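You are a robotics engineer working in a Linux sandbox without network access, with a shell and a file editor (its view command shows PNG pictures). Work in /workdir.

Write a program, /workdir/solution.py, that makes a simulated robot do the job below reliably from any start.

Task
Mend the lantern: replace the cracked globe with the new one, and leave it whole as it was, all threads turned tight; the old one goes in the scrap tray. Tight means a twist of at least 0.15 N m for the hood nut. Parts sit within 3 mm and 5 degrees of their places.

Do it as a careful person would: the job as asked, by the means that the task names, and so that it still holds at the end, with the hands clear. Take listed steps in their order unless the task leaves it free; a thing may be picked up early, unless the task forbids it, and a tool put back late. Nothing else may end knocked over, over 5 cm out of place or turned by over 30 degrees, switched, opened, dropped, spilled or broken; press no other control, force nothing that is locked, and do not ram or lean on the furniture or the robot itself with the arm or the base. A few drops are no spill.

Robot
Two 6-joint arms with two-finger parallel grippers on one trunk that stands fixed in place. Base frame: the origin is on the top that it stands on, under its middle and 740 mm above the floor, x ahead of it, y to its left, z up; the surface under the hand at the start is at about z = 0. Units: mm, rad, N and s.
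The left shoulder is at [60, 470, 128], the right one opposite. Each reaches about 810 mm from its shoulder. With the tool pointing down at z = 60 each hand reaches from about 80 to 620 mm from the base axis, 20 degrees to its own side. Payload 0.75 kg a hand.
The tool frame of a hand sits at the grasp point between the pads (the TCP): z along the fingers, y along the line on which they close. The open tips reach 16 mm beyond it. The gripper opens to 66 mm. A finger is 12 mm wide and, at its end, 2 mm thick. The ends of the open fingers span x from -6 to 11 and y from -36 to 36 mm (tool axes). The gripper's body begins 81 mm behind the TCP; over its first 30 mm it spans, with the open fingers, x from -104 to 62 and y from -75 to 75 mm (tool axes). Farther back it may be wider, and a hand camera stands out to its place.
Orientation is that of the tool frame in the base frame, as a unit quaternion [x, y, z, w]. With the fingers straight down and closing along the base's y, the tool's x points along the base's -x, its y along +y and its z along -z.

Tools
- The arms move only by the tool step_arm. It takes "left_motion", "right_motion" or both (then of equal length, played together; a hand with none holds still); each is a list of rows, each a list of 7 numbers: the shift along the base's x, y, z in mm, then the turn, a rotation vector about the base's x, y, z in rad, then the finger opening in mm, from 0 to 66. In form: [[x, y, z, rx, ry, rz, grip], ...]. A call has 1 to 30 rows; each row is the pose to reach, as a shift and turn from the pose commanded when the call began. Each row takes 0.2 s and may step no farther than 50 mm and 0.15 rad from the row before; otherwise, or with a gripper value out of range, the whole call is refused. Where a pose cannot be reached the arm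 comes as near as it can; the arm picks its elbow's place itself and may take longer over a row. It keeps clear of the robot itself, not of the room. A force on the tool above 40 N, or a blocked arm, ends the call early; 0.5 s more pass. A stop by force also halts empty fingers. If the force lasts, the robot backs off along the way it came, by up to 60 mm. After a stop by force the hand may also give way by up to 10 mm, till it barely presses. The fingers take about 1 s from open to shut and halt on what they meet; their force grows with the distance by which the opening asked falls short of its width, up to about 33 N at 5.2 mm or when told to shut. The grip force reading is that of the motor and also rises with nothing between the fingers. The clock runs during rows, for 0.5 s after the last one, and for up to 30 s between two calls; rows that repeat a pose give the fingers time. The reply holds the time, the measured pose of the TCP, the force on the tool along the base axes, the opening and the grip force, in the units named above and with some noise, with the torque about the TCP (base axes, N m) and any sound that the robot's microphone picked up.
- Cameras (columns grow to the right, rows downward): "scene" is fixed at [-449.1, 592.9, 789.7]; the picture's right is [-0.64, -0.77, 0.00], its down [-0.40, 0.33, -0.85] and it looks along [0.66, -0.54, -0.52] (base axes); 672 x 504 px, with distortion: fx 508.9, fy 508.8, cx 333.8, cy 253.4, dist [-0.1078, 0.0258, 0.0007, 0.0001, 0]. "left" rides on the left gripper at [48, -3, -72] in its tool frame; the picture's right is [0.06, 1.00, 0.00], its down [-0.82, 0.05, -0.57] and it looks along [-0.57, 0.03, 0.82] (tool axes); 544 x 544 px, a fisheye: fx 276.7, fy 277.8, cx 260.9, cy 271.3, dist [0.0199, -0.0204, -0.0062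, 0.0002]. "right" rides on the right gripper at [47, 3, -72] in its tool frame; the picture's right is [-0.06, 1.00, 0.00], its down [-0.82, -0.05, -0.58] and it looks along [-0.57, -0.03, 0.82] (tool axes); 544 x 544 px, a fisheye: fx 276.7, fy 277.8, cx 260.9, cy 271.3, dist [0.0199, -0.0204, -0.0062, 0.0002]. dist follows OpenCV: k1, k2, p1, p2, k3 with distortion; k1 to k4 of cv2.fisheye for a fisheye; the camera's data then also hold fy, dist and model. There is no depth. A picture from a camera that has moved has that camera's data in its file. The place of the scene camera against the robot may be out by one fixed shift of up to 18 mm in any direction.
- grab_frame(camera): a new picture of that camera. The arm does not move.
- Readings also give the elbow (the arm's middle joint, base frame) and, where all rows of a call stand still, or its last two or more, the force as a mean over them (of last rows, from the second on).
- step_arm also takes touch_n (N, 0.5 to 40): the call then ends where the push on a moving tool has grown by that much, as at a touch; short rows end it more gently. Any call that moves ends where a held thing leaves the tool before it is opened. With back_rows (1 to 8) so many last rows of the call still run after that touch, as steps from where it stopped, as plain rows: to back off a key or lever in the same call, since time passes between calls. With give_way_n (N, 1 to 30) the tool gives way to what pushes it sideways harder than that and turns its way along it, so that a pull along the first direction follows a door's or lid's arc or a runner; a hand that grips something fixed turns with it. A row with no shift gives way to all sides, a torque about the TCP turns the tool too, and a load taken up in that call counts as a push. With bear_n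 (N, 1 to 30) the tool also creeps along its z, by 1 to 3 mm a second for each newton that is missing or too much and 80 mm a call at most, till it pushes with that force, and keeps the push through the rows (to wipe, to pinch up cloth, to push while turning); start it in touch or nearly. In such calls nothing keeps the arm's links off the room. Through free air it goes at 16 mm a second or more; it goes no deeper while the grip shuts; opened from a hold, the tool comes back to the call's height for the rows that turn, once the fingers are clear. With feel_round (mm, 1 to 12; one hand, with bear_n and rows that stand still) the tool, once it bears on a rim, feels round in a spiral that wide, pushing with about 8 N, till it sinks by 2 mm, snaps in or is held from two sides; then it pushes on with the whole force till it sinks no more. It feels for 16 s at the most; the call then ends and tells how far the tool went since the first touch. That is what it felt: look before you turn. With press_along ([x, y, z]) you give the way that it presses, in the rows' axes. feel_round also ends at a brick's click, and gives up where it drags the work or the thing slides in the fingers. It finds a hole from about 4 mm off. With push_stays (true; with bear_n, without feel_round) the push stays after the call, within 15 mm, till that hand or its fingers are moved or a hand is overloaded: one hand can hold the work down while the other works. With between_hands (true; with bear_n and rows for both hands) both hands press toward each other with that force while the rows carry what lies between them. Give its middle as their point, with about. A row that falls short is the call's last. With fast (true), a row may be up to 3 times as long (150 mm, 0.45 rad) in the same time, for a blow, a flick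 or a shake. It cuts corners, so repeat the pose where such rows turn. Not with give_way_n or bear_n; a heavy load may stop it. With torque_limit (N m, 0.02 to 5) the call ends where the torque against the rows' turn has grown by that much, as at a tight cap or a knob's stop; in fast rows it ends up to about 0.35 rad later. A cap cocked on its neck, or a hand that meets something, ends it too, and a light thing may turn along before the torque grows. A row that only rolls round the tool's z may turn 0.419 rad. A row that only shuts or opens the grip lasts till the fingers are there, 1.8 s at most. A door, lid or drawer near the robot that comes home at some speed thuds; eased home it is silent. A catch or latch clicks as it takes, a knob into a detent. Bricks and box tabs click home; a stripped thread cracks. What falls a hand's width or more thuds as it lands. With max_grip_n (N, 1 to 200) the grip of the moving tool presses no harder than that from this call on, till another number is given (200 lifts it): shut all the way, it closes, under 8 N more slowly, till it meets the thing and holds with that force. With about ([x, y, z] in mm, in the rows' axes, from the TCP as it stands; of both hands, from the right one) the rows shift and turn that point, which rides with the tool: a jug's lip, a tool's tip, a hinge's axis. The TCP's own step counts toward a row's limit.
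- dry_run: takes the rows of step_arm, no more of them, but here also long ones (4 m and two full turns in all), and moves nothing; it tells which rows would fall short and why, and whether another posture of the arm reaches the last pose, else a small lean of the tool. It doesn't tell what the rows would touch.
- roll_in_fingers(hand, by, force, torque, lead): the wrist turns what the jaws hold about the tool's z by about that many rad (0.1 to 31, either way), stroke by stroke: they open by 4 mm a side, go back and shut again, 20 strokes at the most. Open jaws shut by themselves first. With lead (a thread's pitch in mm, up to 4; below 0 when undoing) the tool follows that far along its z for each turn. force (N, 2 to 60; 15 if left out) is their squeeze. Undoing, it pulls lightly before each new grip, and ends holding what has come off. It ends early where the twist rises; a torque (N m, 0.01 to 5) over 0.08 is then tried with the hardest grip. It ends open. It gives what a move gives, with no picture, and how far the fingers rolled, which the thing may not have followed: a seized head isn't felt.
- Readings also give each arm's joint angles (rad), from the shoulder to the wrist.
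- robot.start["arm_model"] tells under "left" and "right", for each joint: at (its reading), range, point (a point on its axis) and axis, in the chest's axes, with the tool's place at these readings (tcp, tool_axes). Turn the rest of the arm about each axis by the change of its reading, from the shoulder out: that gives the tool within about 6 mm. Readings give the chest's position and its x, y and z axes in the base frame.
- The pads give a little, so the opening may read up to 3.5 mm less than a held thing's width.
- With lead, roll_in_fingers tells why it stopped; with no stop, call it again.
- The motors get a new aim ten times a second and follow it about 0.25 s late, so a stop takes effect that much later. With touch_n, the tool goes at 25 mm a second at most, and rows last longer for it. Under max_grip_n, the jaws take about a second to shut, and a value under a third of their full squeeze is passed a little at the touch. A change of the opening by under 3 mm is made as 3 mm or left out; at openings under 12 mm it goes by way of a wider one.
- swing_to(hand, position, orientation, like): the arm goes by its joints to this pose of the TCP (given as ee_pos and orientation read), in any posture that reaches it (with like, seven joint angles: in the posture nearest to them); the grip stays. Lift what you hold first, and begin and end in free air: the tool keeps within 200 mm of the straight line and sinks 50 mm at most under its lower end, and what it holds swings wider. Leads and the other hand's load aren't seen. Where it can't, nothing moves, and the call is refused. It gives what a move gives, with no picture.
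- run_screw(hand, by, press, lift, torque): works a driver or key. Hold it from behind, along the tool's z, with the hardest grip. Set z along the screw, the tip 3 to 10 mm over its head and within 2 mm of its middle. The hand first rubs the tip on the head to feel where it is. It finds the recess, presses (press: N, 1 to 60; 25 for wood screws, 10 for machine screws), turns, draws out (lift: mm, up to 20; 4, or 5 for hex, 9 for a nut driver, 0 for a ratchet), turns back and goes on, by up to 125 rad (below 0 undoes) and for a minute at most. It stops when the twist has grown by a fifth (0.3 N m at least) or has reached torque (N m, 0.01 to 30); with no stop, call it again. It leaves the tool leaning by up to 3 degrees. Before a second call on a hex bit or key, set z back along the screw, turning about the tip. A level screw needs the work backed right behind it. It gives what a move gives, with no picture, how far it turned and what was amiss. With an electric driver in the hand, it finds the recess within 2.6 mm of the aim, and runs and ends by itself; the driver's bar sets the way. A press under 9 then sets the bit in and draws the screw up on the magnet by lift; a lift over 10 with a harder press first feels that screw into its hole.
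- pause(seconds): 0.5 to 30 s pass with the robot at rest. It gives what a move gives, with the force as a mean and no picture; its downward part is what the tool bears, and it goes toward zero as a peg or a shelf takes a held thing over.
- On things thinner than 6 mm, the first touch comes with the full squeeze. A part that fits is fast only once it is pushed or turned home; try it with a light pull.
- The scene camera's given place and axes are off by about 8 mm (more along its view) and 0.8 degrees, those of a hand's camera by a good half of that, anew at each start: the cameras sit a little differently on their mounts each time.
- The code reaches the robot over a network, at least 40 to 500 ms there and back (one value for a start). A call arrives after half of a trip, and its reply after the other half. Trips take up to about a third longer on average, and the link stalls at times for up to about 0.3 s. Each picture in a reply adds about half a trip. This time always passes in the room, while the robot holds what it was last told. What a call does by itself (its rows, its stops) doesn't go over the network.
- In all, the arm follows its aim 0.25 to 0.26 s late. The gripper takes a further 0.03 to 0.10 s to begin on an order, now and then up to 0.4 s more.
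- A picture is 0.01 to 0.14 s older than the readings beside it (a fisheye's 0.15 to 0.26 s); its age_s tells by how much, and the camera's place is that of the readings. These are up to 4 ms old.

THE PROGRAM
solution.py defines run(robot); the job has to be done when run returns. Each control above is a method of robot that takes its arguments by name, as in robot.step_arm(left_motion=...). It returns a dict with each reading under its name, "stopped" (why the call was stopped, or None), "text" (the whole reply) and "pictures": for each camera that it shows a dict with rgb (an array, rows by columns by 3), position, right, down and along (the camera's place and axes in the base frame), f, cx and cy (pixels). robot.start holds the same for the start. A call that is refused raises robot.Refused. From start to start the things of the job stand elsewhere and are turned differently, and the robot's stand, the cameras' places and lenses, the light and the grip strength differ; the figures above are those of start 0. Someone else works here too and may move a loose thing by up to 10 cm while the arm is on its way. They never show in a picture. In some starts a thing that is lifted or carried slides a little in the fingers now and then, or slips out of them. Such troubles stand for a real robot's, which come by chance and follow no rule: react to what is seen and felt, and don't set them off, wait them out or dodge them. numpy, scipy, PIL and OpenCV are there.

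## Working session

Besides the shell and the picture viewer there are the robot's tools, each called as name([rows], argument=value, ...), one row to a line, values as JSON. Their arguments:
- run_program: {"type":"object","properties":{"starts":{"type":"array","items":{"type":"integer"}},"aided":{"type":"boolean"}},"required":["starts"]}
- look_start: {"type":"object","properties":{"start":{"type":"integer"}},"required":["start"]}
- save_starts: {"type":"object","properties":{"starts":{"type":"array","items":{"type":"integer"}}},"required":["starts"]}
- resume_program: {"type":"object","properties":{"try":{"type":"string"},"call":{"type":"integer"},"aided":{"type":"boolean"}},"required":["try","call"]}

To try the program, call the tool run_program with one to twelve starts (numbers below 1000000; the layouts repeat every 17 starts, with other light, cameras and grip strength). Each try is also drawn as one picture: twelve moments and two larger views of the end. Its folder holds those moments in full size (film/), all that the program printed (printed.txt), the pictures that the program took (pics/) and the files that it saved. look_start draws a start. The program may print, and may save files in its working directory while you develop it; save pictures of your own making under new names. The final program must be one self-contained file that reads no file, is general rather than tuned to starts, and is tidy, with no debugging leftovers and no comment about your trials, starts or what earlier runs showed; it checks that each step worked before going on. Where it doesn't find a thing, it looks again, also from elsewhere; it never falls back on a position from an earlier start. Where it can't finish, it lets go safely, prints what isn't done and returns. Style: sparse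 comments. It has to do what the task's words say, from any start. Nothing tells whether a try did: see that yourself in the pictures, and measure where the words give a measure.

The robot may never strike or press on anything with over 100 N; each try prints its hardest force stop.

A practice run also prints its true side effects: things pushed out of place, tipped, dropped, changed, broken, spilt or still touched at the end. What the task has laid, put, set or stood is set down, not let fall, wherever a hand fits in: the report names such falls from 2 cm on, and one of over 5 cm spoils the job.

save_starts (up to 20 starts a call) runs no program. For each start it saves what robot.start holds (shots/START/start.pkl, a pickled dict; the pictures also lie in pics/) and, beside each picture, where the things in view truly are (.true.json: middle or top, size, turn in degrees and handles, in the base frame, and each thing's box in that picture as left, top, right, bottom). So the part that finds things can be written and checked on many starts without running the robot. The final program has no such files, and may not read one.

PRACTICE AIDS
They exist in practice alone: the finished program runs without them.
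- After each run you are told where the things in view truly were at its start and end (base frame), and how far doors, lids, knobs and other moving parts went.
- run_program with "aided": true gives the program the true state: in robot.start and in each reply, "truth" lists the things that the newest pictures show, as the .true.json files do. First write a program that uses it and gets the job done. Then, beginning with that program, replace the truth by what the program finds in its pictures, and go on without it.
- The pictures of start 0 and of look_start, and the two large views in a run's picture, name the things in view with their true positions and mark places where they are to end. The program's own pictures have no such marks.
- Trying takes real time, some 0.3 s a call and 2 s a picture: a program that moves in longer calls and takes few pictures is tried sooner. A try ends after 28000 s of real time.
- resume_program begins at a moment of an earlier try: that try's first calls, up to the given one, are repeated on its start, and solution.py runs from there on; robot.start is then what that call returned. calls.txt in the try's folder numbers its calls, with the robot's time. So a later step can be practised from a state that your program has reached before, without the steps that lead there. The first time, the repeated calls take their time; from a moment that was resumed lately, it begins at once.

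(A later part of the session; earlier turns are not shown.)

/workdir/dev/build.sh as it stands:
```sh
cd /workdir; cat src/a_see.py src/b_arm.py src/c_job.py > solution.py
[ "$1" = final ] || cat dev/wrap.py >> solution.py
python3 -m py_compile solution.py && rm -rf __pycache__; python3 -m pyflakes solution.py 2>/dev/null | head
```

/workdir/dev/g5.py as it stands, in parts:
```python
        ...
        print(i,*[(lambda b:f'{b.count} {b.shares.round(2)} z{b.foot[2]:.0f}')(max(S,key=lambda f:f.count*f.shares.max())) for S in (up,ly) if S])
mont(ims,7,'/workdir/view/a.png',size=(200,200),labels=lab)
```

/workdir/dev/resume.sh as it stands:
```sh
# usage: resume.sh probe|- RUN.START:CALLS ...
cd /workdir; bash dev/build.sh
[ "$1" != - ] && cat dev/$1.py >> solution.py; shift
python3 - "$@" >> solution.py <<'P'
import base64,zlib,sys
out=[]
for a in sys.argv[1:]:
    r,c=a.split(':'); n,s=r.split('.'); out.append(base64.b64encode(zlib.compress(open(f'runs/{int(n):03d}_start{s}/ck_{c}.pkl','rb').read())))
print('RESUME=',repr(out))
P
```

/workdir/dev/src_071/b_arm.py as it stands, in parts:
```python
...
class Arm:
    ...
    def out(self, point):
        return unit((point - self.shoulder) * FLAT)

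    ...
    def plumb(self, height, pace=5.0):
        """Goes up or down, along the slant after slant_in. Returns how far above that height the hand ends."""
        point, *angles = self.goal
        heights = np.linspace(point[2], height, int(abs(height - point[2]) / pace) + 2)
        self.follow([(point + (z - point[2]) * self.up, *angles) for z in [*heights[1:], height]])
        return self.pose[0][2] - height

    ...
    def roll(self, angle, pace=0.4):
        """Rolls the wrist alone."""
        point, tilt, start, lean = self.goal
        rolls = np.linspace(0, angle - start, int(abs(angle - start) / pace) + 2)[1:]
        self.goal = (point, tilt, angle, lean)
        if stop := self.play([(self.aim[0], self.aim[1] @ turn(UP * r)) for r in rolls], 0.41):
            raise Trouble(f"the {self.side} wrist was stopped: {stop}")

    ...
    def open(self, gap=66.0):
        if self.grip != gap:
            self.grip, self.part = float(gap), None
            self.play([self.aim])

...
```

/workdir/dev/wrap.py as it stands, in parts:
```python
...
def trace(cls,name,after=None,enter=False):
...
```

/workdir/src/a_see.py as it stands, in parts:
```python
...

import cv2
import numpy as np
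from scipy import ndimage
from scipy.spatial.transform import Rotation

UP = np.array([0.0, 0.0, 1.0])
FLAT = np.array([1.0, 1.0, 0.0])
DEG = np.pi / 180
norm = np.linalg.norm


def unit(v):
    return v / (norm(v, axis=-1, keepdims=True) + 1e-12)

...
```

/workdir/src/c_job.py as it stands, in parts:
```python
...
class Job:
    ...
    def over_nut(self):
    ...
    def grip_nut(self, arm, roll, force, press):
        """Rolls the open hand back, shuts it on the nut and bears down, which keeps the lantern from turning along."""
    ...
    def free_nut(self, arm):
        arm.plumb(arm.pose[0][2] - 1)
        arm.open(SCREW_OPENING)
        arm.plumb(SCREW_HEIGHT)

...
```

run_program(starts=[124,125,126,127,128,129,130,131,132,133,134,135])

```text
start 124: the program ran to its end; ended at 890 s after 495 calls; force stops 0; side effects: none; picture: runs/074_start124/film.png
truly, at the start (base frame, mm): canister lantern middle [256.0, -134.0, 118.0], turned -68.0 degrees; new globe middle [82.0, -221.0, 35.0], turned -15.0 degrees; lantern hood middle [243.0, -139.0, 206.0], turned -68.0 degrees; hood nut middle [243.0, -139.0, 232.0], turned -68.0 degrees; cracked globe middle [243.0, -139.0, 159.0], turned -68.0 degrees; scrap tray top [287.0, 79.0, 4.0], turned -122.0 degrees; leaflet middle [463.0, -509.0, 133.0], turned -93.0 degrees
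truly, at the end (base frame, mm): canister lantern middle [258.0, -139.0, 118.0], turned -81.0 degrees; new globe middle [246.0, -141.0, 159.0], turned -55.0 degrees; lantern hood middle [245.0, -142.0, 206.0], turned -87.0 degrees; hood nut middle [245.0, -141.0, 232.0], turned -47.0 degrees; cracked globe middle [287.0, 75.0, 39.0], turned -59.0 degrees; scrap tray top [287.0, 79.0, 4.0], turned -122.0 degrees; leaflet middle [463.0, -509.0, 133.0], turned -93.0 degrees
The lantern is mended.
sim 890 real 1226 calls 495 views 71

start 125: the program ran to its end; ended at 735 s after 475 calls; force stops 0; side effects: none; picture: runs/074_start125/film.png
truly, at the start (base frame, mm): canister lantern middle [252.0, -222.0, 118.0], turned -108.0 degrees; new globe middle [469.0, -336.0, 35.0], turned 136.0 degrees; lantern hood middle [238.0, -218.0, 206.0], turned -108.0 degrees; hood nut middle [238.0, -218.0, 232.0], turned -108.0 degrees; cracked globe middle [238.0, -218.0, 159.0], turned -108.0 degrees; scrap tray top [216.0, 54.0, 4.0], turned -13.0 degrees
truly, at the end (base frame, mm): canister lantern middle [256.0, -223.0, 118.0], turned -123.0 degrees; new globe middle [244.0, -216.0, 159.0], turned 155.0 degrees; lantern hood middle [244.0, -215.0, 206.0], turned -124.0 degrees; hood nut middle [244.0, -215.0, 232.0], turned -86.0 degrees; cracked globe middle [213.0, 46.0, 39.0], turned -87.0 degrees; scrap tray top [216.0, 54.0, 4.0], turned -13.0 degrees
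The lantern is mended.
sim 734 real 1070 calls 475 views 70

start 126: the program ran to its end; ended at 891 s after 530 calls; force stops 0; side effects: none; picture: runs/074_start126/film.png
truly, at the start (base frame, mm): canister lantern middle [163.0, -158.0, 118.0], turned -119.0 degrees; new globe middle [203.0, -362.0, 35.0], turned 167.0 degrees; lantern hood middle [151.0, -151.0, 206.0], turned -119.0 degrees; hood nut middle [151.0, -151.0, 232.0], turned -119.0 degrees; cracked globe middle [151.0, -151.0, 159.0], turned -119.0 degrees; scrap tray top [167.0, 92.0, 4.0], turned -56.0 degrees; leaflet middle [419.0, -326.0, 133.0], turned -81.0 degrees
truly, at the end (base frame, mm): canister lantern middle [166.0, -146.0, 118.0], turned -134.0 degrees; new globe middle [156.0, -137.0, 159.0], turned -176.0 degrees; lantern hood middle [156.0, -137.0, 206.0], turned -136.0 degrees; hood nut middle [156.0, -137.0, 232.0], turned -99.0 degrees; cracked globe middle [168.0, 84.0, 39.0], turned -112.0 degrees; scrap tray top [167.0, 92.0, 4.0], turned -56.0 degrees; leaflet middle [419.0, -326.0, 133.0], turned -81.0 degrees
Setback: the hood slipped out of the right hand.
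The lantern is mended.
sim 891 real 1225 calls 530 views 74

start 127: the program ran to its end; ended at 771 s after 490 calls; force stops 0; side effects: none; picture: runs/074_start127/film.png
truly, at the start (base frame, mm): canister lantern middle [183.0, -183.0, 118.0], turned -142.0 degrees; new globe middle [154.0, -340.0, 35.0], turned -6.0 degrees; lantern hood middle [174.0, -172.0, 206.0], turned -142.0 degrees; hood nut middle [174.0, -172.0, 232.0], turned -142.0 degrees; cracked globe middle [174.0, -172.0, 159.0], turned -142.0 degrees; scrap tray top [188.0, 28.0, 4.0], turned -85.0 degrees; leaflet middle [523.0, -407.0, 133.0], turned -96.0 degrees
truly, at the end (base frame, mm): canister lantern middle [182.0, -178.0, 118.0], turned -152.0 degrees; new globe middle [175.0, -166.0, 159.0], turned -2.0 degrees; lantern hood middle [175.0, -165.0, 206.0], turned -150.0 degrees; hood nut middle [175.0, -165.0, 232.0], turned -105.0 degrees; cracked globe middle [185.0, 24.0, 39.0], turned -134.0 degrees; scrap tray top [188.0, 28.0, 4.0], turned -85.0 degrees; leaflet middle [523.0, -407.0, 133.0], turned -96.0 degrees
The lantern is mended.
sim 771 real 1088 calls 490 views 68

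start 128: the program ran to its end; ended at 776 s after 478 calls; force stops 0; side effects: none; picture: runs/074_start128/film.png
truly, at the start (base frame, mm): canister lantern middle [167.0, -98.0, 118.0], turned -115.0 degrees; new globe middle [314.0, -153.0, 35.0], turned 97.0 degrees; lantern hood middle [154.0, -92.0, 206.0], turned -115.0 degrees; hood nut middle [154.0, -92.0, 232.0], turned -115.0 degrees; cracked globe middle [154.0, -92.0, 159.0], turned -115.0 degrees; scrap tray top [282.0, 87.0, 4.0], turned -90.0 degrees; leaflet middle [519.0, -393.0, 133.0], turned -88.0 degrees
truly, at the end (base frame, mm): canister lantern middle [169.0, -98.0, 118.0], turned -114.0 degrees; new globe middle [156.0, -92.0, 159.0], turned 118.0 degrees; lantern hood middle [156.0, -94.0, 206.0], turned -118.0 degrees; hood nut middle [156.0, -93.0, 232.0], turned -85.0 degrees; cracked globe middle [278.0, 86.0, 39.0], turned -120.0 degrees; scrap tray top [282.0, 87.0, 4.0], turned -90.0 degrees; leaflet middle [519.0, -393.0, 133.0], turned -88.0 degrees
The lantern is mended.
sim 776 real 1072 calls 478 views 69

start 129: the program ran to its end; ended at 1079 s after 677 calls; force stops 0; side effects: none; picture: runs/074_start129/film.png
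truly, at the start (base frame, mm): canister lantern middle [225.0, -18.0, 118.0], turned -40.0 degrees; new globe middle [101.0, -208.0, 35.0], turned 32.0 degrees; lantern hood middle [216.0, -29.0, 206.0], turned -40.0 degrees; hood nut middle [216.0, -29.0, 232.0], turned -40.0 degrees; cracked globe middle [216.0, -29.0, 159.0], turned -40.0 degrees; scrap tray top [296.0, 207.0, 4.0], turned -70.0 degrees; leaflet middle [449.0, -378.0, 133.0], turned -89.0 degrees; scrap tray middle [296.0, 207.0, 14.0], turned -70.0 degrees
truly, at the end (base frame, mm): canister lantern middle [229.0, -20.0, 118.0], turned -47.0 degrees; new globe middle [218.0, -30.0, 159.0], turned 13.0 degrees; lantern hood middle [218.0, -30.0, 206.0], turned -47.0 degrees; hood nut middle [219.0, -30.0, 232.0], turned -22.0 degrees; cracked globe middle [288.0, 210.0, 39.0], turned -14.0 degrees; scrap tray top [296.0, 207.0, 4.0], turned -70.0 degrees; leaflet middle [449.0, -378.0, 133.0], turned -89.0 degrees; scrap tray middle [296.0, 207.0, 14.0], turned -70.0 degrees
Setback: the hood slipped out of the right hand.
The lantern is mended.
sim 1079 real 1516 calls 677 views 112

start 130: the program ran to its end; ended at 863 s after 543 calls; force stops 0; side effects: none; picture: runs/074_start130/film.png
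truly, at the start (base frame, mm): canister lantern middle [227.0, -193.0, 118.0], turned -13.0 degrees; new globe middle [393.0, -391.0, 35.0], turned 31.0 degrees; lantern hood middle [224.0, -206.0, 206.0], turned -13.0 degrees; hood nut middle [224.0, -206.0, 232.0], turned -13.0 degrees; cracked globe middle [224.0, -206.0, 159.0], turned -13.0 degrees; scrap tray top [158.0, 69.0, 4.0], turned -14.0 degrees; leaflet middle [519.0, -138.0, 133.0], turned -49.0 degrees
truly, at the end (base frame, mm): canister lantern middle [239.0, -186.0, 118.0], turned -24.0 degrees; new globe middle [234.0, -198.0, 159.0], turned 63.0 degrees; lantern hood middle [234.0, -198.0, 206.0], turned -28.0 degrees; hood nut middle [234.0, -198.0, 232.0], turned 5.0 degrees; cracked globe middle [157.0, 59.0, 39.0], turned 12.0 degrees; scrap tray top [158.0, 69.0, 4.0], turned -14.0 degrees
Setback: the hood slipped out of the right hand.
The lantern is mended.
sim 863 real 1219 calls 543 views 78

start 131: the program ran to its end; ended at 938 s after 597 calls; force stops 0; side effects: none; picture: runs/074_start131/film.png
truly, at the start (base frame, mm): canister lantern middle [260.0, -66.0, 118.0], turned -137.0 degrees; new globe middle [308.0, -259.0, 35.0], turned -139.0 degrees; lantern hood middle [251.0, -55.0, 206.0], turned -137.0 degrees; hood nut middle [251.0, -55.0, 232.0], turned -137.0 degrees; cracked globe middle [251.0, -55.0, 159.0], turned -137.0 degrees; scrap tray top [255.0, 149.0, 4.0], turned -95.0 degrees; leaflet middle [498.0, -394.0, 133.0], turned -89.0 degrees
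truly, at the end (base frame, mm): canister lantern middle [260.0, -74.0, 118.0], turned -137.0 degrees; new globe middle [251.0, -65.0, 159.0], turned -114.0 degrees; lantern hood middle [250.0, -64.0, 206.0], turned -134.0 degrees; hood nut middle [250.0, -64.0, 232.0], turned -90.0 degrees; cracked globe middle [251.0, 145.0, 39.0], turned -124.0 degrees; scrap tray top [255.0, 149.0, 4.0], turned -95.0 degrees; leaflet middle [498.0, -394.0, 133.0], turned -89.0 degrees
The lantern is mended.
sim 938 real 1324 calls 597 views 96

start 132: the program ran to its end; ended at 920 s after 502 calls; force stops 0; side effects: none; picture: runs/074_start132/film.png
truly, at the start (base frame, mm): canister lantern middle [185.0, -61.0, 118.0], turned -134.0 degrees; new globe middle [146.0, -309.0, 35.0], turned -135.0 degrees; lantern hood middle [174.0, -51.0, 206.0], turned -134.0 degrees; hood nut middle [174.0, -51.0, 232.0], turned -134.0 degrees; cracked globe middle [174.0, -51.0, 159.0], turned -134.0 degrees; scrap tray top [184.0, 169.0, 4.0], turned -124.0 degrees; leaflet middle [431.0, -435.0, 133.0], turned -101.0 degrees
truly, at the end (base frame, mm): canister lantern middle [188.0, -59.0, 118.0], turned -138.0 degrees; new globe middle [179.0, -49.0, 159.0], turned -126.0 degrees; lantern hood middle [180.0, -49.0, 206.0], turned -134.0 degrees; hood nut middle [179.0, -48.0, 232.0], turned -86.0 degrees; cracked globe middle [189.0, 179.0, 39.0], turned -121.0 degrees; scrap tray top [184.0, 169.0, 4.0], turned -124.0 degrees; leaflet middle [431.0, -435.0, 133.0], turned -101.0 degrees
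The lantern is mended.
sim 920 real 1253 calls 502 views 76

start 133: the program ran to its end; ended at 882 s after 555 calls; force stops 0; side effects: none; picture: runs/074_start133/film.png
truly, at the start (base frame, mm): canister lantern middle [229.0, -32.0, 118.0], turned -163.0 degrees; new globe middle [35.0, -173.0, 35.0], turned -24.0 degrees; lantern hood middle [225.0, -18.0, 206.0], turned -163.0 degrees; hood nut middle [225.0, -18.0, 232.0], turned -163.0 degrees; cracked globe middle [225.0, -18.0, 159.0], turned -163.0 degrees; scrap tray top [263.0, 187.0, 4.0], turned -53.0 degrees; leaflet middle [410.0, -389.0, 133.0], turned -91.0 degrees; scrap tray middle [263.0, 187.0, 14.0], turned -53.0 degrees
truly, at the end (base frame, mm): canister lantern middle [229.0, -42.0, 118.0], turned -170.0 degrees; new globe middle [226.0, -28.0, 159.0], turned -58.0 degrees; lantern hood middle [227.0, -29.0, 206.0], turned -170.0 degrees; hood nut middle [227.0, -28.0, 232.0], turned -142.0 degrees; cracked globe middle [259.0, 184.0, 39.0], turned -144.0 degrees; scrap tray top [263.0, 187.0, 4.0], turned -53.0 degrees; leaflet middle [410.0, -389.0, 133.0], turned -91.0 degrees; scrap tray middle [263.0, 187.0, 14.0], turned -53.0 degrees
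The lantern is mended.
sim 882 real 1220 calls 555 views 80

start 134: the program ran to its end; ended at 772 s after 486 calls; force stops 0; side effects: none; picture: runs/074_start134/film.png
truly, at the start (base frame, mm): canister lantern middle [281.0, -140.0, 118.0], turned -87.0 degrees; new globe middle [203.0, -285.0, 35.0], turned -75.0 degrees; lantern hood middle [267.0, -140.0, 206.0], turned -87.0 degrees; hood nut middle [267.0, -140.0, 232.0], turned -87.0 degrees; cracked globe middle [267.0, -140.0, 159.0], turned -87.0 degrees; scrap tray top [277.0, 100.0, 4.0], turned -69.0 degrees; leaflet middle [451.0, -486.0, 133.0], turned -85.0 degrees
truly, at the end (base frame, mm): canister lantern middle [282.0, -147.0, 118.0], turned -90.0 degrees; new globe middle [269.0, -146.0, 159.0], turned -80.0 degrees; lantern hood middle [268.0, -148.0, 206.0], turned -93.0 degrees; hood nut middle [268.0, -147.0, 232.0], turned -66.0 degrees; cracked globe middle [277.0, 99.0, 39.0], turned -69.0 degrees; scrap tray top [277.0, 100.0, 4.0], turned -69.0 degrees; leaflet middle [451.0, -486.0, 133.0], turned -85.0 degrees
The lantern is mended.
sim 772 real 1066 calls 486 views 70

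start 135: the program ran to its end; ended at 955 s after 515 calls; force stops 0; side effects: none; picture: runs/074_start135/film.png
truly, at the start (base frame, mm): canister lantern middle [242.0, -62.0, 118.0], turned -80.0 degrees; new globe middle [101.0, -285.0, 35.0], turned 8.0 degrees; lantern hood middle [228.0, -64.0, 206.0], turned -80.0 degrees; hood nut middle [228.0, -64.0, 232.0], turned -80.0 degrees; cracked globe middle [228.0, -64.0, 159.0], turned -80.0 degrees; scrap tray top [115.0, 149.0, 4.0], turned -50.0 degrees; leaflet middle [592.0, -211.0, 133.0], turned -32.0 degrees
truly, at the end (base frame, mm): canister lantern middle [238.0, -75.0, 118.0], turned -86.0 degrees; new globe middle [225.0, -75.0, 159.0], turned -19.0 degrees; lantern hood middle [224.0, -77.0, 206.0], turned -88.0 degrees; hood nut middle [225.0, -76.0, 232.0], turned -64.0 degrees; cracked globe middle [108.0, 122.0, 39.0], turned -54.0 degrees; scrap tray top [115.0, 149.0, 4.0], turned -50.0 degrees
The lantern is mended.
sim 955 real 1269 calls 515 views 74
```

```bash
cd /workdir; cat > /tmp/q3.py <<'E'
import re,glob,sys,numpy as np
for f in sorted(sum((glob.glob(f'/workdir/runs/{r}_*/trace.txt') for r in sys.argv[1:]),[])):
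    L=open(f).read().split('\n'); idx=[i for i,l in enumerate(L) if '> tighten' in l]
    if not idx: continue
    i=idx[-1]; idle=L[i].split()[-1]; T=[]
    for l in L[i+1:]:
        if '> free_nut' in l: break
        m=re.search(r'roll \w goal .* r(-?[\d.]+) off.*rot \[(.*?)\].*F \[(.*?)\] Tz (\S+)',l)
        if m: T.append((float(m.group(1)),float(m.group(4)),float(m.group(3).split(',')[2]),float(m.group(2).split()[2])))
    print(f.split('/')[3][9:],len(idx),'idle',idle,'|',' '.join(f'{r:.2f}:{t:.2f}' for r,t,F,lag in T[-7:]),'| Fz',T[-1][2],'lag',T[-1][3])
E
python3 /tmp/q3.py 072 074
```

```text
112 1 idle 0.09 | 1.02:0.16 1.08:0.05 1.14:0.09 1.20:0.24 1.26:0.34 1.32:0.37 1.38:0.40 | Fz 5.8 lag 0.6
113 2 idle 0.15 | -1.30:0.49 -1.24:0.46 -1.18:0.51 | Fz 11.5 lag 1.4
114 1 idle 0.13 | -0.10:0.07 0.10:0.10 0.30:0.12 0.50:0.36 0.56:0.37 0.62:0.43 0.68:0.41 | Fz 7.1 lag 1.2
115 2 idle 0.13 | -1.30:0.47 -1.24:0.41 -1.18:0.47 | Fz 7.0 lag 0.8
116 1 idle 0.09 | 1.22:0.20 1.28:0.13 1.34:0.11 1.40:0.16 1.46:0.28 1.52:0.35 1.58:0.44 | Fz 5.4 lag 0.8
117 1 idle 0.11 | 1.56:0.22 1.62:0.17 1.68:0.12 1.74:0.09 1.80:0.36 1.86:0.39 1.92:0.49 | Fz 12.0 lag 1.1
118 1 idle 0.10 | 0.82:0.30 0.88:0.26 0.94:0.19 1.00:0.19 1.06:0.28 1.12:0.37 1.18:0.48 | Fz 2.2 lag 0.8
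119 2 idle 0.11 | -1.30:0.09 -1.10:0.34 -1.04:0.35 -0.98:0.39 -0.92:0.43 | Fz 11.9 lag 0.4
120 2 idle 0.12 | -1.30:0.48 -1.24:0.46 -1.18:0.48 | Fz 12.3 lag 1.2
121 1 idle 0.11 | 1.22:0.18 1.28:0.14 1.34:0.14 1.40:0.19 1.46:0.33 1.52:0.38 1.58:0.43 | Fz 3.8 lag 0.7
122 1 idle 0.11 | 0.90:0.11 1.10:0.12 1.30:0.10 1.50:0.13 1.70:0.37 1.76:0.41 1.82:0.42 | Fz 5.0 lag 1.0
124 2 idle 0.08 | -1.30:0.36 -1.24:0.36 -1.18:0.43 | Fz 8.8 lag 1.1
125 2 idle 0.11 | -1.30:0.40 -1.24:0.47 -1.18:0.49 | Fz 13.5 lag 0.5
126 2 idle 0.10 | -1.30:0.47 -1.24:0.41 -1.18:0.38 | Fz 16.0 lag 0.8
127 2 idle 0.12 | -1.30:0.46 -1.24:0.47 -1.18:0.41 | Fz 11.7 lag 1.0
128 1 idle 0.12 | 0.62:0.28 0.68:0.22 0.74:0.05 0.80:0.20 0.86:0.36 0.92:0.43 0.98:0.44 | Fz 5.1 lag 1.0
129 2 idle 0.11 | -1.24:0.17 -1.18:0.09 -1.12:0.08 -1.06:0.04 -1.00:0.29 -0.94:0.39 -0.88:0.42 | Fz 8.5 lag 0.5
130 2 idle 0.11 | -1.30:0.30 -1.24:0.23 -1.18:0.16 -1.12:0.15 -1.06:0.19 -1.00:0.38 -0.94:0.44 | Fz 10.1 lag 0.8
131 1 idle 0.12 | -0.30:0.12 -0.10:0.12 0.10:0.14 0.30:0.31 0.36:0.34 0.42:0.43 0.48:0.38 | Fz 10.6 lag 1.1
132 1 idle 0.12 | 0.10:0.13 0.30:0.11 0.50:0.13 0.70:0.18 0.90:0.37 0.96:0.38 1.02:0.39 | Fz 9.8 lag 1.4
133 2 idle 0.12 | -1.18:0.36 -1.12:0.17 -1.06:0.13 -1.00:0.11 -0.94:0.21 -0.88:0.25 -0.82:0.35 | Fz 6.8 lag 0.7
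134 1 idle 0.13 | 1.22:0.19 1.28:0.17 1.34:0.06 1.40:0.17 1.46:0.34 1.52:0.38 1.58:0.39 | Fz 7.9 lag 0.9
135 2 idle 0.11 | -1.18:0.32 -1.12:0.31 -1.06:0.23 -1.00:0.21 -0.94:0.16 -0.88:0.27 -0.82:0.44 | Fz 12.2 lag 0.6
```

```bash
cd /workdir; cat dev/p40.py; for r in 074_start133 072_start121 074_start129; do grep CK runs/$r/trace.txt | tail -2; done
cat > dev/p50.py <<'E'

def _probe(s):
    arm=s.over_nut(); s.grip_nut(arm,0.5,40,12); T=[]
    for k in range(40):
        arm.roll(arm.goal[2]-0.03); T.append(arm.torque)
    print('undo',' '.join(f'{-t:.2f}' for t in T)); s.free_nut(arm); arm.plumb(275)
Job.mend=_probe
E
```

```text
_ns=Job.next_step
Job.next_step=lambda s:_ns(s) if s.lost else None
MOST_REPEATS=2; MOST_STEPS=12
 835.8 next_step CK 530 carry_back 
 869.6 next_step CK 549 None 
 780.5 next_step CK 462 screw_on 
 946.8 next_step CK 581 None 
 878.2 next_step CK 539 screw_on 
1066.9 next_step CK 672 None 
```

```bash
cd /workdir; grep CK runs/074_start129/trace.txt | head -2; bash dev/resume.sh p50 74.133:549 72.121:581 74.129:672 74.129:14
```

```text
   0.0 next_step CK 0 survey 
  42.7 next_step CK 14 unscrew 
```

resume_program(try="074_start133", call=549)

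```text
start 133: the program ran to its end; ended at 925 s after 55 calls; force stops 0; side effects: none; picture: runs/075_start133/film.png
truly, at the start (base frame, mm): canister lantern middle [229.0, -32.0, 118.0], turned -163.0 degrees; new globe middle [35.0, -173.0, 35.0], turned -24.0 degrees; lantern hood middle [225.0, -18.0, 206.0], turned -163.0 degrees; hood nut middle [225.0, -18.0, 232.0], turned -163.0 degrees; cracked globe middle [225.0, -18.0, 159.0], turned -163.0 degrees; scrap tray top [263.0, 187.0, 4.0], turned -53.0 degrees; leaflet middle [410.0, -389.0, 133.0], turned -91.0 degrees; scrap tray middle [263.0, 187.0, 14.0], turned -53.0 degrees
truly, at the end (base frame, mm): canister lantern middle [231.0, -45.0, 118.0], turned -168.0 degrees; new globe middle [227.0, -32.0, 159.0], turned -55.0 degrees; lantern hood middle [228.0, -32.0, 206.0], turned -168.0 degrees; hood nut middle [228.0, -31.0, 232.0], turned -76.0 degrees; cracked globe middle [259.0, 184.0, 39.0], turned -144.0 degrees; scrap tray top [263.0, 187.0, 4.0], turned -53.0 degrees; scrap tray middle [263.0, 187.0, 14.0], turned -53.0 degrees; leaflet middle [410.0, -389.0, 133.0], turned -91.0 degrees
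undo 0.36 0.35 0.37 0.37 0.39 0.32 0.33 0.28 0.24 0.19 0.20 0.17 0.18 0.13 0.15 0.14 0.12 0.13 0.09 0.12 0.16 0.10 0.12 0.16 0.12 0.10 0.10 0.16 0.13 0.13 0.16 0.11 0.15 0.09 0.15 0.10 0.12 0.11 0.11 0.11
The lantern is mended.
sim 925 real 97 calls 604 views 2
```

resume_program(try="072_start121", call=581)

```text
start 121: the program ran to its end; ended at 995 s after 52 calls; force stops 0; side effects: none; picture: runs/076_start121/film.png
truly, at the start (base frame, mm): canister lantern middle [280.0, -172.0, 118.0], turned -122.0 degrees; new globe middle [351.0, -337.0, 35.0], turned -78.0 degrees; lantern hood middle [268.0, -164.0, 206.0], turned -122.0 degrees; hood nut middle [268.0, -164.0, 232.0], turned -122.0 degrees; cracked globe middle [268.0, -164.0, 159.0], turned -122.0 degrees; scrap tray top [279.0, 31.0, 4.0], turned -112.0 degrees; leaflet middle [539.0, -449.0, 133.0], turned -83.0 degrees
truly, at the end (base frame, mm): canister lantern middle [285.0, -172.0, 118.0], turned -129.0 degrees; new globe middle [275.0, -163.0, 159.0], turned -56.0 degrees; lantern hood middle [274.0, -164.0, 206.0], turned -119.0 degrees; hood nut middle [274.0, -164.0, 232.0], turned 91.0 degrees; cracked globe middle [275.0, 22.0, 39.0], turned -103.0 degrees; scrap tray top [279.0, 31.0, 4.0], turned -112.0 degrees; scrap tray middle [279.0, 31.0, 14.0], turned -112.0 degrees; leaflet middle [539.0, -449.0, 133.0], turned -83.0 degrees
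undo 0.14 0.14 0.15 0.14 0.19 0.24 0.22 0.20 0.35 0.35 0.37 0.30 0.33 0.30 0.26 0.20 0.16 0.13 0.16 0.09 0.16 0.12 0.10 0.11 0.09 0.15 0.09 0.11 0.16 0.12 0.10 0.12 0.07 0.13 0.09 0.11 0.11 0.15 0.15 0.13
The lantern is mended.
sim 995 real 78 calls 633 views 2
```

resume_program(try="074_start129", call=672)

```text
start 129: the program ran to its end; ended at 1122 s after 54 calls; force stops 0; side effects: none; picture: runs/077_start129/film.png
truly, at the start (base frame, mm): canister lantern middle [225.0, -18.0, 118.0], turned -40.0 degrees; new globe middle [101.0, -208.0, 35.0], turned 32.0 degrees; lantern hood middle [216.0, -29.0, 206.0], turned -40.0 degrees; hood nut middle [216.0, -29.0, 232.0], turned -40.0 degrees; cracked globe middle [216.0, -29.0, 159.0], turned -40.0 degrees; scrap tray top [296.0, 207.0, 4.0], turned -70.0 degrees; leaflet middle [449.0, -378.0, 133.0], turned -89.0 degrees; scrap tray middle [296.0, 207.0, 14.0], turned -70.0 degrees
truly, at the end (base frame, mm): canister lantern middle [228.0, -23.0, 118.0], turned -45.0 degrees; new globe middle [218.0, -33.0, 159.0], turned 15.0 degrees; lantern hood middle [217.0, -33.0, 206.0], turned -45.0 degrees; hood nut middle [218.0, -33.0, 232.0], turned 33.0 degrees; cracked globe middle [288.0, 210.0, 39.0], turned -14.0 degrees; scrap tray top [296.0, 207.0, 4.0], turned -70.0 degrees; scrap tray middle [296.0, 207.0, 14.0], turned -70.0 degrees
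undo 0.03 0.13 0.14 0.20 0.23 0.28 0.31 0.33 0.35 0.34 0.29 0.34 0.29 0.25 0.26 0.20 0.20 0.17 0.18 0.14 0.19 0.11 0.18 0.13 0.12 0.09 0.15 0.08 0.13 0.08 0.09 0.12 0.10 0.10 0.09 0.10 0.14 0.08 0.08 0.13
The lantern is mended.
sim 1122 real 103 calls 726 views 2
```

resume_program(try="074_start129", call=14)

```text
start 129: the program ran to its end; ended at 106 s after 58 calls; force stops 0; side effects: none; picture: runs/078_start129/film.png
truly, at the start (base frame, mm): canister lantern middle [225.0, -18.0, 118.0], turned -40.0 degrees; new globe middle [101.0, -208.0, 35.0], turned 32.0 degrees; lantern hood middle [216.0, -29.0, 206.0], turned -40.0 degrees; hood nut middle [216.0, -29.0, 232.0], turned -40.0 degrees; cracked globe middle [216.0, -29.0, 159.0], turned -40.0 degrees; scrap tray top [296.0, 207.0, 4.0], turned -70.0 degrees; leaflet middle [449.0, -378.0, 133.0], turned -89.0 degrees; scrap tray middle [296.0, 207.0, 14.0], turned -70.0 degrees
truly, at the end (base frame, mm): canister lantern middle [224.0, -22.0, 118.0], turned -38.0 degrees; new globe middle [101.0, -208.0, 35.0], turned 32.0 degrees; lantern hood middle [216.0, -33.0, 206.0], turned -37.0 degrees; hood nut middle [216.0, -33.0, 232.0], turned 34.0 degrees; cracked globe middle [216.0, -33.0, 159.0], turned -38.0 degrees; scrap tray top [296.0, 207.0, 4.0], turned -70.0 degrees; scrap tray middle [296.0, 207.0, 14.0], turned -70.0 degrees
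undo 0.24 0.17 0.16 0.12 0.15 0.14 0.14 0.11 0.10 0.07 0.13 0.09 0.10 0.09 0.10 0.14 0.13 0.10 0.15 0.14 0.06 0.11 0.11 0.13 0.09 0.10 0.12 0.11 0.13 0.09 0.13 0.14 0.14 0.15 0.09 0.12 0.11 0.12 0.10 0.14
Not done: the cracked globe is not in the scrap tray; the new globe is not on the lantern; the nut is not tightened.
sim 106 real 106 calls 72 views 3
```

```bash
cd /workdir; cat > dev/near.sh <<'E'
# near misses per run: usage near.sh RUN
for d in /workdir/runs/$(printf %03d $1)_*; do
echo "${d##*start}: $(awk '/> put_on/{if(p)printf "%s:%d ",p,n; p=$NF; n=0} /next_step/{if(p)printf "%s:%d ",p,n; p=""} /touch_down/{n++} /> seek_lantern/{s++} /> carry_lantern/{c++} /> lay_down/{l++} /> inspect/{i++} /> grip_nut/{g++} /> survey/{v++} /!! (step|text|pause)/{x++} END{printf "seek %d carry %d laydown %d inspect %d grips %d survey %d stops %d",s,c,l,i,g,v,x}' $d/trace.txt)"
done
E
bash dev/near.sh 72; bash dev/near.sh 74; grep -h -E "!! (step|text)" runs/07[24]_*/trace.txt | cut -c1-200 | head -20
```

```text
112: globe:1 hood:1 nut:1 seek 0 carry 0 laydown 0 inspect 1 grips 17 survey 1 stops 0
113: globe:1 hood:1 nut:5 seek 0 carry 0 laydown 0 inspect 0 grips 18 survey 1 stops 0
114: globe:1 hood:3 nut:1 seek 0 carry 0 laydown 0 inspect 0 grips 17 survey 1 stops 0
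115: globe:1 hood:1 nut:1 seek 0 carry 0 laydown 0 inspect 0 grips 18 survey 1 stops 0
116: globe:1 hood:1 nut:1 seek 0 carry 2 laydown 0 inspect 0 grips 17 survey 1 stops 0
117: globe:1 hood:1 nut:1 seek 0 carry 0 laydown 0 inspect 0 grips 17 survey 1 stops 0
118: globe:3 hood:1 nut:1 seek 0 carry 0 laydown 0 inspect 0 grips 17 survey 1 stops 1
119: globe:1 hood:1 nut:1 seek 0 carry 0 laydown 0 inspect 0 grips 18 survey 1 stops 0
120: globe:1 hood:1 nut:1 seek 0 carry 0 laydown 0 inspect 0 grips 18 survey 1 stops 0
121: globe:1 hood:1 nut:1 seek 0 carry 0 laydown 2 inspect 3 grips 17 survey 1 stops 2
122: globe:1 hood:1 nut:1 seek 0 carry 2 laydown 1 inspect 2 grips 17 survey 1 stops 0
123: globe:1 globe:0 globe:0 globe:0 seek 29 carry 1 laydown 1 inspect 1 grips 9 survey 1 stops 0
124: globe:1 hood:1 nut:1 seek 0 carry 0 laydown 0 inspect 0 grips 18 survey 1 stops 0
125: globe:1 hood:1 nut:1 seek 0 carry 0 laydown 0 inspect 0 grips 18 survey 1 stops 0
126: globe:1 hood:1 nut:1 seek 0 carry 0 laydown 0 inspect 0 grips 18 survey 1 stops 1
127: globe:1 hood:1 nut:1 seek 0 carry 0 laydown 0 inspect 0 grips 18 survey 1 stops 0
128: globe:1 hood:1 nut:1 seek 0 carry 0 laydown 0 inspect 0 grips 17 survey 1 stops 0
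129: globe:1 hood:5 nut:2 seek 0 carry 0 laydown 0 inspect 1 grips 18 survey 1 stops 1
130: globe:1 hood:1 nut:2 seek 0 carry 0 laydown 0 inspect 0 grips 18 survey 1 stops 1
131: globe:1 hood:5 nut:1 seek 0 carry 0 laydown 0 inspect 0 grips 17 survey 1 stops 0
132: globe:1 hood:1 nut:2 seek 0 carry 0 laydown 0 inspect 0 grips 17 survey 1 stops 0
133: globe:1 hood:1 nut:1 seek 0 carry 2 laydown 0 inspect 0 grips 18 survey 1 stops 0
134: globe:1 hood:1 nut:1 seek 0 carry 0 laydown 0 inspect 0 grips 17 survey 1 stops 0
135: globe:1 hood:1 nut:1 seek 0 carry 0 laydown 0 inspect 0 grips 18 survey 1 stops 0
 409.7     !! step_arm stopped in row 6 (right hand): the held thing left the tool; the commanded pose is now the measured one None
 228.0    !! step_arm stopped in row 6 (right hand): the held thing left the tool; the commanded pose is now the measured one None
 228.0    !! text heard: thud
 305.9     !! step_arm stopped in row 5 (right hand): the held thing left the tool; the commanded pose is now the measured one None
 514.0     !! step_arm stopped in row 8 (right hand): the held thing left the tool; the commanded pose is now the measured one None
 291.7     !! step_arm stopped in row 6 (right hand): the held thing left the tool; the commanded pose is now the measured one None
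```

```bash
cd /workdir; cat > dev/po.py <<'E'
import re,sys,glob
for a in sys.argv[1:]:
    r,part=a.split(':'); n,s=r.split('.'); L=open(f'/workdir/runs/{int(n):03d}_start{s}/trace.txt').read().split('\n'); on=False; print(a)
    for i,l in enumerate(L):
        if '> put_on' in l: on=part in l
        if 'next_step' in l: on=False
        if on and 'touch_down' in l:
            pre=[x for x in L[:i] if 'check_hold' in x][-1]; post=[x for x in L[i:] if 'check_hold' in x][0]; tb=[x for x in L[:i] if 'take_bearing' in x][-1]
            f=lambda x:re.sub(r' +',' ',x).replace('[ ','[').replace(' ]',']')
            print('  ',f(l).strip()[:70],'|',f(pre).split('check_hold')[1].split(' hold')[0],'| after',f(post).split('check_hold')[1].split(' hold')[0][:40],'|',f(tb).split('take_bearing')[1].split('lantern')[0])
E
python3 dev/po.py 72.113:nut 72.114:hood 72.118:globe 74.129:hood 74.131:hood 74.130:nut 74.132:nut 74.129:nut
```

```text
72.113:nut
   557.5 touch_down True foot [225. -198.9 235.7] lantern [224.1 -199.3] |  v56 Fit([224.6 -199.3 245.4] tilt[3. -1.7] [0. 0.53] n24) | after  v57 Fit([225.2 -198.9 235.4] tilt[2. -1 |  r slack [0.7 -0.2 1.1] rise -3.9 
   576.7 touch_down True foot [222.9 -197.6 235.5] lantern [224.4 -199.2] |  v60 Fit([222.2 -198.2 245.4] tilt[1.9 -0.7] [0. 0.61] n27) | after  v61 Fit([222.6 -198. 236.3] tilt[0.2 -3 |  r slack [0.7 -0.3 1.1] rise -4.2 
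   610.5 touch_down True foot [227.6 -201.8 235.8] lantern [224.5 -199.2] |  v65 Fit([227.5 -200.2 245.9] tilt[4.1 0.1] [0. 0.56] n25) | after  v66 Fit([227.4 -202. 236.3] tilt[0.9 -3 |  r slack [0.6 -0.3 1.1] rise -4.2 
   639.6 touch_down True foot [226.2 -196.3 236.4] lantern [224.4 -199.2] |  v70 Fit([225.8 -196.8 246.4] tilt[2.6 -1.1] [0. 0.6] n26) | after  v71 Fit([226.5 -196. 236.] tilt[1.3 -2. |  r slack [0.6 -0.3 1.1] rise -4.2 
   664.8 touch_down True foot [222.7 -200.9 227.7] lantern [224.4 -199.4] |  v75 Fit([223.1 -201.9 247.2] tilt[0.8 -0.9] [0. 0.61] n27) | after  v76 Fit([222.7 -201. 227.7] tilt[0.1 -2 |  r slack [0.6 -0.3 1.1] rise -4.2 
72.114:hood
   606.4 touch_down True foot [248.1 -64.2 208.6] lantern [247.9 -63.6] |  v52 Fit([248.1 -63.2 219.] tilt[-0.1 -0.1] [1. 0.97] n138) | after  v53 Fit([248.1 -64.2 208.6] tilt[-0.6 - |  r slack [-0.3 -3.9 1.3] rise -4.2 
   652.5 touch_down True foot [246.9 -61.9 209.1] lantern [247.6 -63.9] |  v58 Fit([245.8 -62.5 218.1] tilt[-0.2 -0.3] [0.93 0.76] n127) | after  v59 Fit([246.9 -61.9 209.1] tilt[-1. -1 |  r slack [-0.4 -3.8 0.8] rise -4.3 
   711.5 touch_down True foot [250.8 -66.1 190.4] lantern [247.9 -65.] |  v65 Fit([250.1 -66.1 215.4] tilt[-0.4 0.5] [0.85 0.] n99) | after  v66 Fit([250.8 -66.1 191.2] tilt[-1.2 - |  r slack [-0.3 -3.6 0.5] rise -4.3 
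72.118:globe
   589.3 touch_down True foot [224.5 -69.5 137.1] lantern [223.1 -72.6] |  v42 Fit([219.7 -78.9 147.9] tilt[11.5 10.5] [0.27 0.19] n55) | after  v43 Fit([219.7 -75.4 140.9] tilt[12.4 8 |  r slack [-0.4 -3.4 -3.5] rise -4.8 
   641.0 touch_down True foot [224.4 -68.2 135.8] lantern [222.9 -72.5] |  v47 Fit([220.6 -90.2 150.3] tilt[-0.3 -16.2] [0.08 0.05] n16) | after  v48 Fit([219.8 -73.5 138.3] tilt[11.6 8 |  r slack [-0.3 -3.4 -3.5] rise -4.8 
   715.3 touch_down True foot [225.9 -70.9 121.6] lantern [223.1 -72.4] |  v52 Fit([226.1 -73.8 144.] tilt[-0.7 0.1] [0.58 0.77] n160) | after  v53 Fit([225.1 -72.5 121.7] tilt[-0.2 0 |  r slack [-0.3 -3.5 -3.5] rise -5.4 
74.129:hood
   600.2 touch_down True foot [219.2 -42.7 210.6] lantern [219.3 -43.8] |  v55 Fit([218.8 -43.6 217.5] tilt[0.6 -0.1] [0.97 0.97] n143) | after  v56 Fit([219.2 -42.7 210.6] tilt[0.1 -1 |  r slack [-3.9 -0.6 -0.5] rise 3.4 
   653.1 touch_down True foot [217.3 -42.7 210.1] lantern [219.4 -44.] |  v63 Fit([216.8 -43.5 217.7] tilt[0.3 -0.2] [0.98 0.97] n143) | after  v64 Fit([217.3 -42.7 210.1] tilt[-0.3 - |  r slack [-3.9 -0.6 -0.7] rise 2.9 
   693.7 touch_down True foot [221.3 -45.6 208.8] lantern [219.4 -44.3] |  v70 Fit([221.4 -45.6 219.] tilt[0.2 -0.2] [0.97 0.97] n143) | after  v71 Fit([221.3 -45.6 208.8] tilt[-0.2 - |  r slack [-3.8 -0.6 -0.8] rise 3.0 
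   736.2 touch_down True foot [221.3 -41.5 209.7] lantern [219.3 -44.2] |  v77 Fit([220.8 -42.2 217.7] tilt[0.3 -0.] [0.99 0.97] n145) | after  v78 Fit([221.3 -41.5 209.7] tilt[-0.2 - |  r slack [-3.9 -0.5 -0.8] rise 2.8 
   783.9 touch_down True foot [219.8 -47. 191.9] lantern [219.2 -44.3] |  v84 Fit([218.6 -46.8 218.] tilt[0.2 -0.2] [0.96 0.97] n141) | after  v85 Fit([219.7 -47. 192.] tilt[-0.1 -1. |  r slack [-3.8 -0.5 -0.8] rise 2.7 
74.131:hood
   556.4 touch_down True foot [245.4 -66.5 209.9] lantern [245.3 -67.5] |  v52 Fit([244.8 -67.3 219.5] tilt[-0.4 -0.] [0.99 1.] n140) | after  v53 Fit([245.4 -66.5 209.9] tilt[-0.9 - |  r slack [-0.4 -3.9 1.2] rise -4.1 
   593.1 touch_down True foot [243.9 -66. 210.3] lantern [245.4 -67.9] |  v58 Fit([242.9 -67.1 217.6] tilt[-0.5 0.3] [0.98 0.97] n138) | after  v59 Fit([243.9 -66. 210.3] tilt[-1.3 -1 |  r slack [-0.5 -3.9 0.8] rise -3.8 
   626.7 touch_down True foot [248. -69.3 210.2] lantern [245.1 -68.1] |  v63 Fit([247.7 -69.5 217.7] tilt[-0.4 0.1] [0.98 1.] n138) | after  v64 Fit([248. -69.3 210.2] tilt[-1.2 -1 |  r slack [-0.4 -3.9 0.6] rise -3.9 
   662.3 touch_down True foot [246.6 -65.8 210.2] lantern [244.9 -68.3] |  v69 Fit([246.2 -66.1 218.4] tilt[-0.2 0.4] [0.99 1.] n140) | after  v70 Fit([246.6 -65.8 210.2] tilt[-0.9 - |  r slack [-0.5 -3.8 0.5] rise -3.8 
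   701.6 touch_down True foot [245. -70.7 192.3] lantern [245.1 -68.3] |  v74 Fit([244.4 -70.5 217.6] tilt[-0.5 0.2] [0.98 1.] n139) | after  v75 Fit([245. -70.6 192.4] tilt[-1. -1. |  r slack [-0.5 -3.8 0.4] rise -3.7 
74.130:nut
   637.3 touch_down True foot [227.1 -201.8 236.] lantern [225.3 -203.7] |  v61 Fit([225.9 -202.5 244.1] tilt[-1.1 -4.4] [0. 0.57] n27) | after  v62 Fit([226.7 -202.5 236.7] tilt[-0.5  |  r slack [1.1 -0.3 0.8] rise -4.2 
   660.9 touch_down True foot [223.9 -204.3 228.6] lantern [225.4 -203.8] |  v65 Fit([223.6 -202.3 246.3] tilt[1.6 -0.3] [0. 0.5] n23) | after  v66 Fit([223.6 -204.5 228.9] tilt[1.8 - |  r slack [1.2 -0.4 0.9] rise -4.2 
74.132:nut
   691.1 touch_down True foot [173. -46.6 235.6] lantern [172.6 -45.9] |  v60 Fit([173.1 -45.7 245.5] tilt[-0.3 -3.] [0. 0.67] n28) | after  v61 Fit([173.2 -45.9 235.] tilt[0.9 -1. |  r slack [1.9 1.6 1.2] rise -4.1 
   716.5 touch_down True foot [170.7 -46.4 227.4] lantern [173. -46.1] |  v64 Fit([171. -45.4 244.3] tilt[0.8 0.3] [0. 0.6] n26) | after  v65 Fit([169.7 -48.8 229.4] tilt[-0.6 2 |  r slack [2. 1.6 1.2] rise -3.9 
74.129:nut
   850.0 touch_down True foot [221.5 -45.3 238.] lantern [221.5 -45.3] |  v94 Fit([223.4 -41.5 241.7] tilt[-1.4 -7.2] [0. 0.72] n34) | after  v95 Fit([224.1 -41.1 235.2] tilt[-1.5 - |  r slack [-4. -0.6 -0.8] rise 0.8 
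   872.3 touch_down True foot [219.7 -47.4 228.1] lantern [221.4 -45.2] |  v98 Fit([218.2 -44.7 247.3] tilt[1.9 1.3] [0. 0.56] n27) | after  v99 Fit([219.7 -47.1 228.2] tilt[0.5 -0 |  r slack [-4. -0.7 -0.8] rise -0.0 
```

```bash
cd /workdir; cat > dev/bias.py <<'E'
import re,sys,glob,numpy as np,collections
np.set_printoptions(precision=1,suppress=True,linewidth=200)
D=collections.defaultdict(list); SEAT={'globe':128,'hood':199,'nut':232}
arr=lambda s:np.array(s.split(),float)
for f in sorted(sum((glob.glob(f'/workdir/runs/{int(r):03d}_*/trace.txt') for r in sys.argv[1:]),[])):
    L=open(f).read().split('\n'); part=None
    for i,l in enumerate(L):
        m=re.search(r'> put_on (\w) (.*?) *$',l)
        if m: part=m.group(2).split()[-1]; side=m.group(1); k=0
        if 'next_step' in l: part=None
        m=re.search(r'touch_down (\w+) foot \[(.*?)\] lantern \[(.*?)\]',l)
        if part and m:
            foot,lan=arr(m.group(2)),arr(m.group(3)); out=lan-[60,470 if side=='L' else -470]; dist=np.linalg.norm(out); out/=dist; B=np.array([out,[-out[1],out[0]]])
            pre=[x for x in L[:i] if 'check_hold' in x][-1]; pf=arr(re.search(r'Fit\(\[(.*?)\]',pre).group(1))
            g=[x for x in L[:i] if ' follow ' in x][-1]; tilt=int(re.search(r'\] t(-?\d+)',g).group(1))
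            sl=arr(re.search(r'slack \[(.*?)\]',[x for x in L[:i] if 'take_bearing' in x][-1]).group(1))
            D[part].append((*(B@(foot[:2]-lan)),foot[2]<SEAT[part],k,tilt,dist,*sl,int(f.split('start')[1].split('/')[0]))); k+=1
import matplotlib; matplotlib.use('Agg'); import matplotlib.pyplot as P
fig,ax=P.subplots(1,3,figsize=(13,4.5))
for a,(p,v) in zip(ax,D.items()):
    v=np.array(v); ok=v[:,2]>0; print(p,len(v),'first ok',(ok&(v[:,3]==0)).sum(),'/',(v[:,3]==0).sum(),'mean ok',v[ok,:2].mean(0),'sd',v[ok,:2].std(0),'first fail mean',v[~ok&(v[:,3]==0),:2].mean(0))
    a.scatter(v[ok,0],v[ok,1],c=np.where(v[ok,3]==0,'g','b'),s=18); a.scatter(v[~ok,0],v[~ok,1],c=np.where(v[~ok,3]==0,'r','orange'),marker='x'); a.set_title(p); a.set_xlim(-5,5); a.set_ylim(-5,5); a.grid()
P.tight_layout(); P.savefig('/workdir/view/a.png',dpi=80)
E
python3 dev/bias.py 23 26 52 72 73 74
```

```text
Traceback (most recent call last):
  File "/workdir/dev/bias.py", line 18, in <module>
    import matplotlib; matplotlib.use('Agg'); import matplotlib.pyplot as P
    ^^^^^^^^^^^^^^^^^
ModuleNotFoundError: No module named 'matplotlib'
```

```bash
cd /workdir; python3 - <<'E'
s=open('dev/bias.py').read(); s=s[:s.index('import matplotlib')]+'''import cv2
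im=np.full((420,1260,3),255,np.uint8)
for j,(p,v) in enumerate(D.items()):
    v=np.array(v); ok=v[:,2]>0; print(p,len(v),'first ok',(ok&(v[:,3]==0)).sum(),'/',(v[:,3]==0).sum(),'mean ok',v[ok,:2].mean(0),'sd',v[ok,:2].std(0),'first fail mean',v[~ok&(v[:,3]==0),:2].mean(0))
    px=lambda x,y:(int(420*j+210+40*x),int(210-40*y))
    for g in range(-5,6):
        c=(0,0,0) if g==0 else (220,220,220); cv2.line(im,px(g,-5),px(g,5),c); cv2.line(im,px(-5,g),px(5,g),c)
    cv2.putText(im,p,(420*j+15,25),0,0.7,(0,0,0))
    for r in v:
        if r[2]: cv2.circle(im,px(*r[:2]),4,(0,160,0) if r[3]==0 else (255,0,0),-1)
        else: cv2.drawMarker(im,px(*r[:2]),(0,0,255) if r[3]==0 else (0,160,255),cv2.MARKER_TILTED_CROSS,9,2)
cv2.imwrite('/workdir/view/a.png',im)
'''
open('dev/bias.py','w').write(s)
E
python3 dev/bias.py 23 26 52 72 73 74
```

```text
globe 59 first ok 55 / 57 mean ok [-2.1 -1.8] sd [31.6  8.4] first fail mean [ 3.3 -0. ]
hood 67 first ok 51 / 55 mean ok [-0.4 -0.7] sd [0.6 0.7] first fail mean [ 0.8 -0. ]
nut 71 first ok 44 / 54 mean ok [-0.3  0.2] sd [0.8 0.9] first fail mean [-0.1 -0.6]
```

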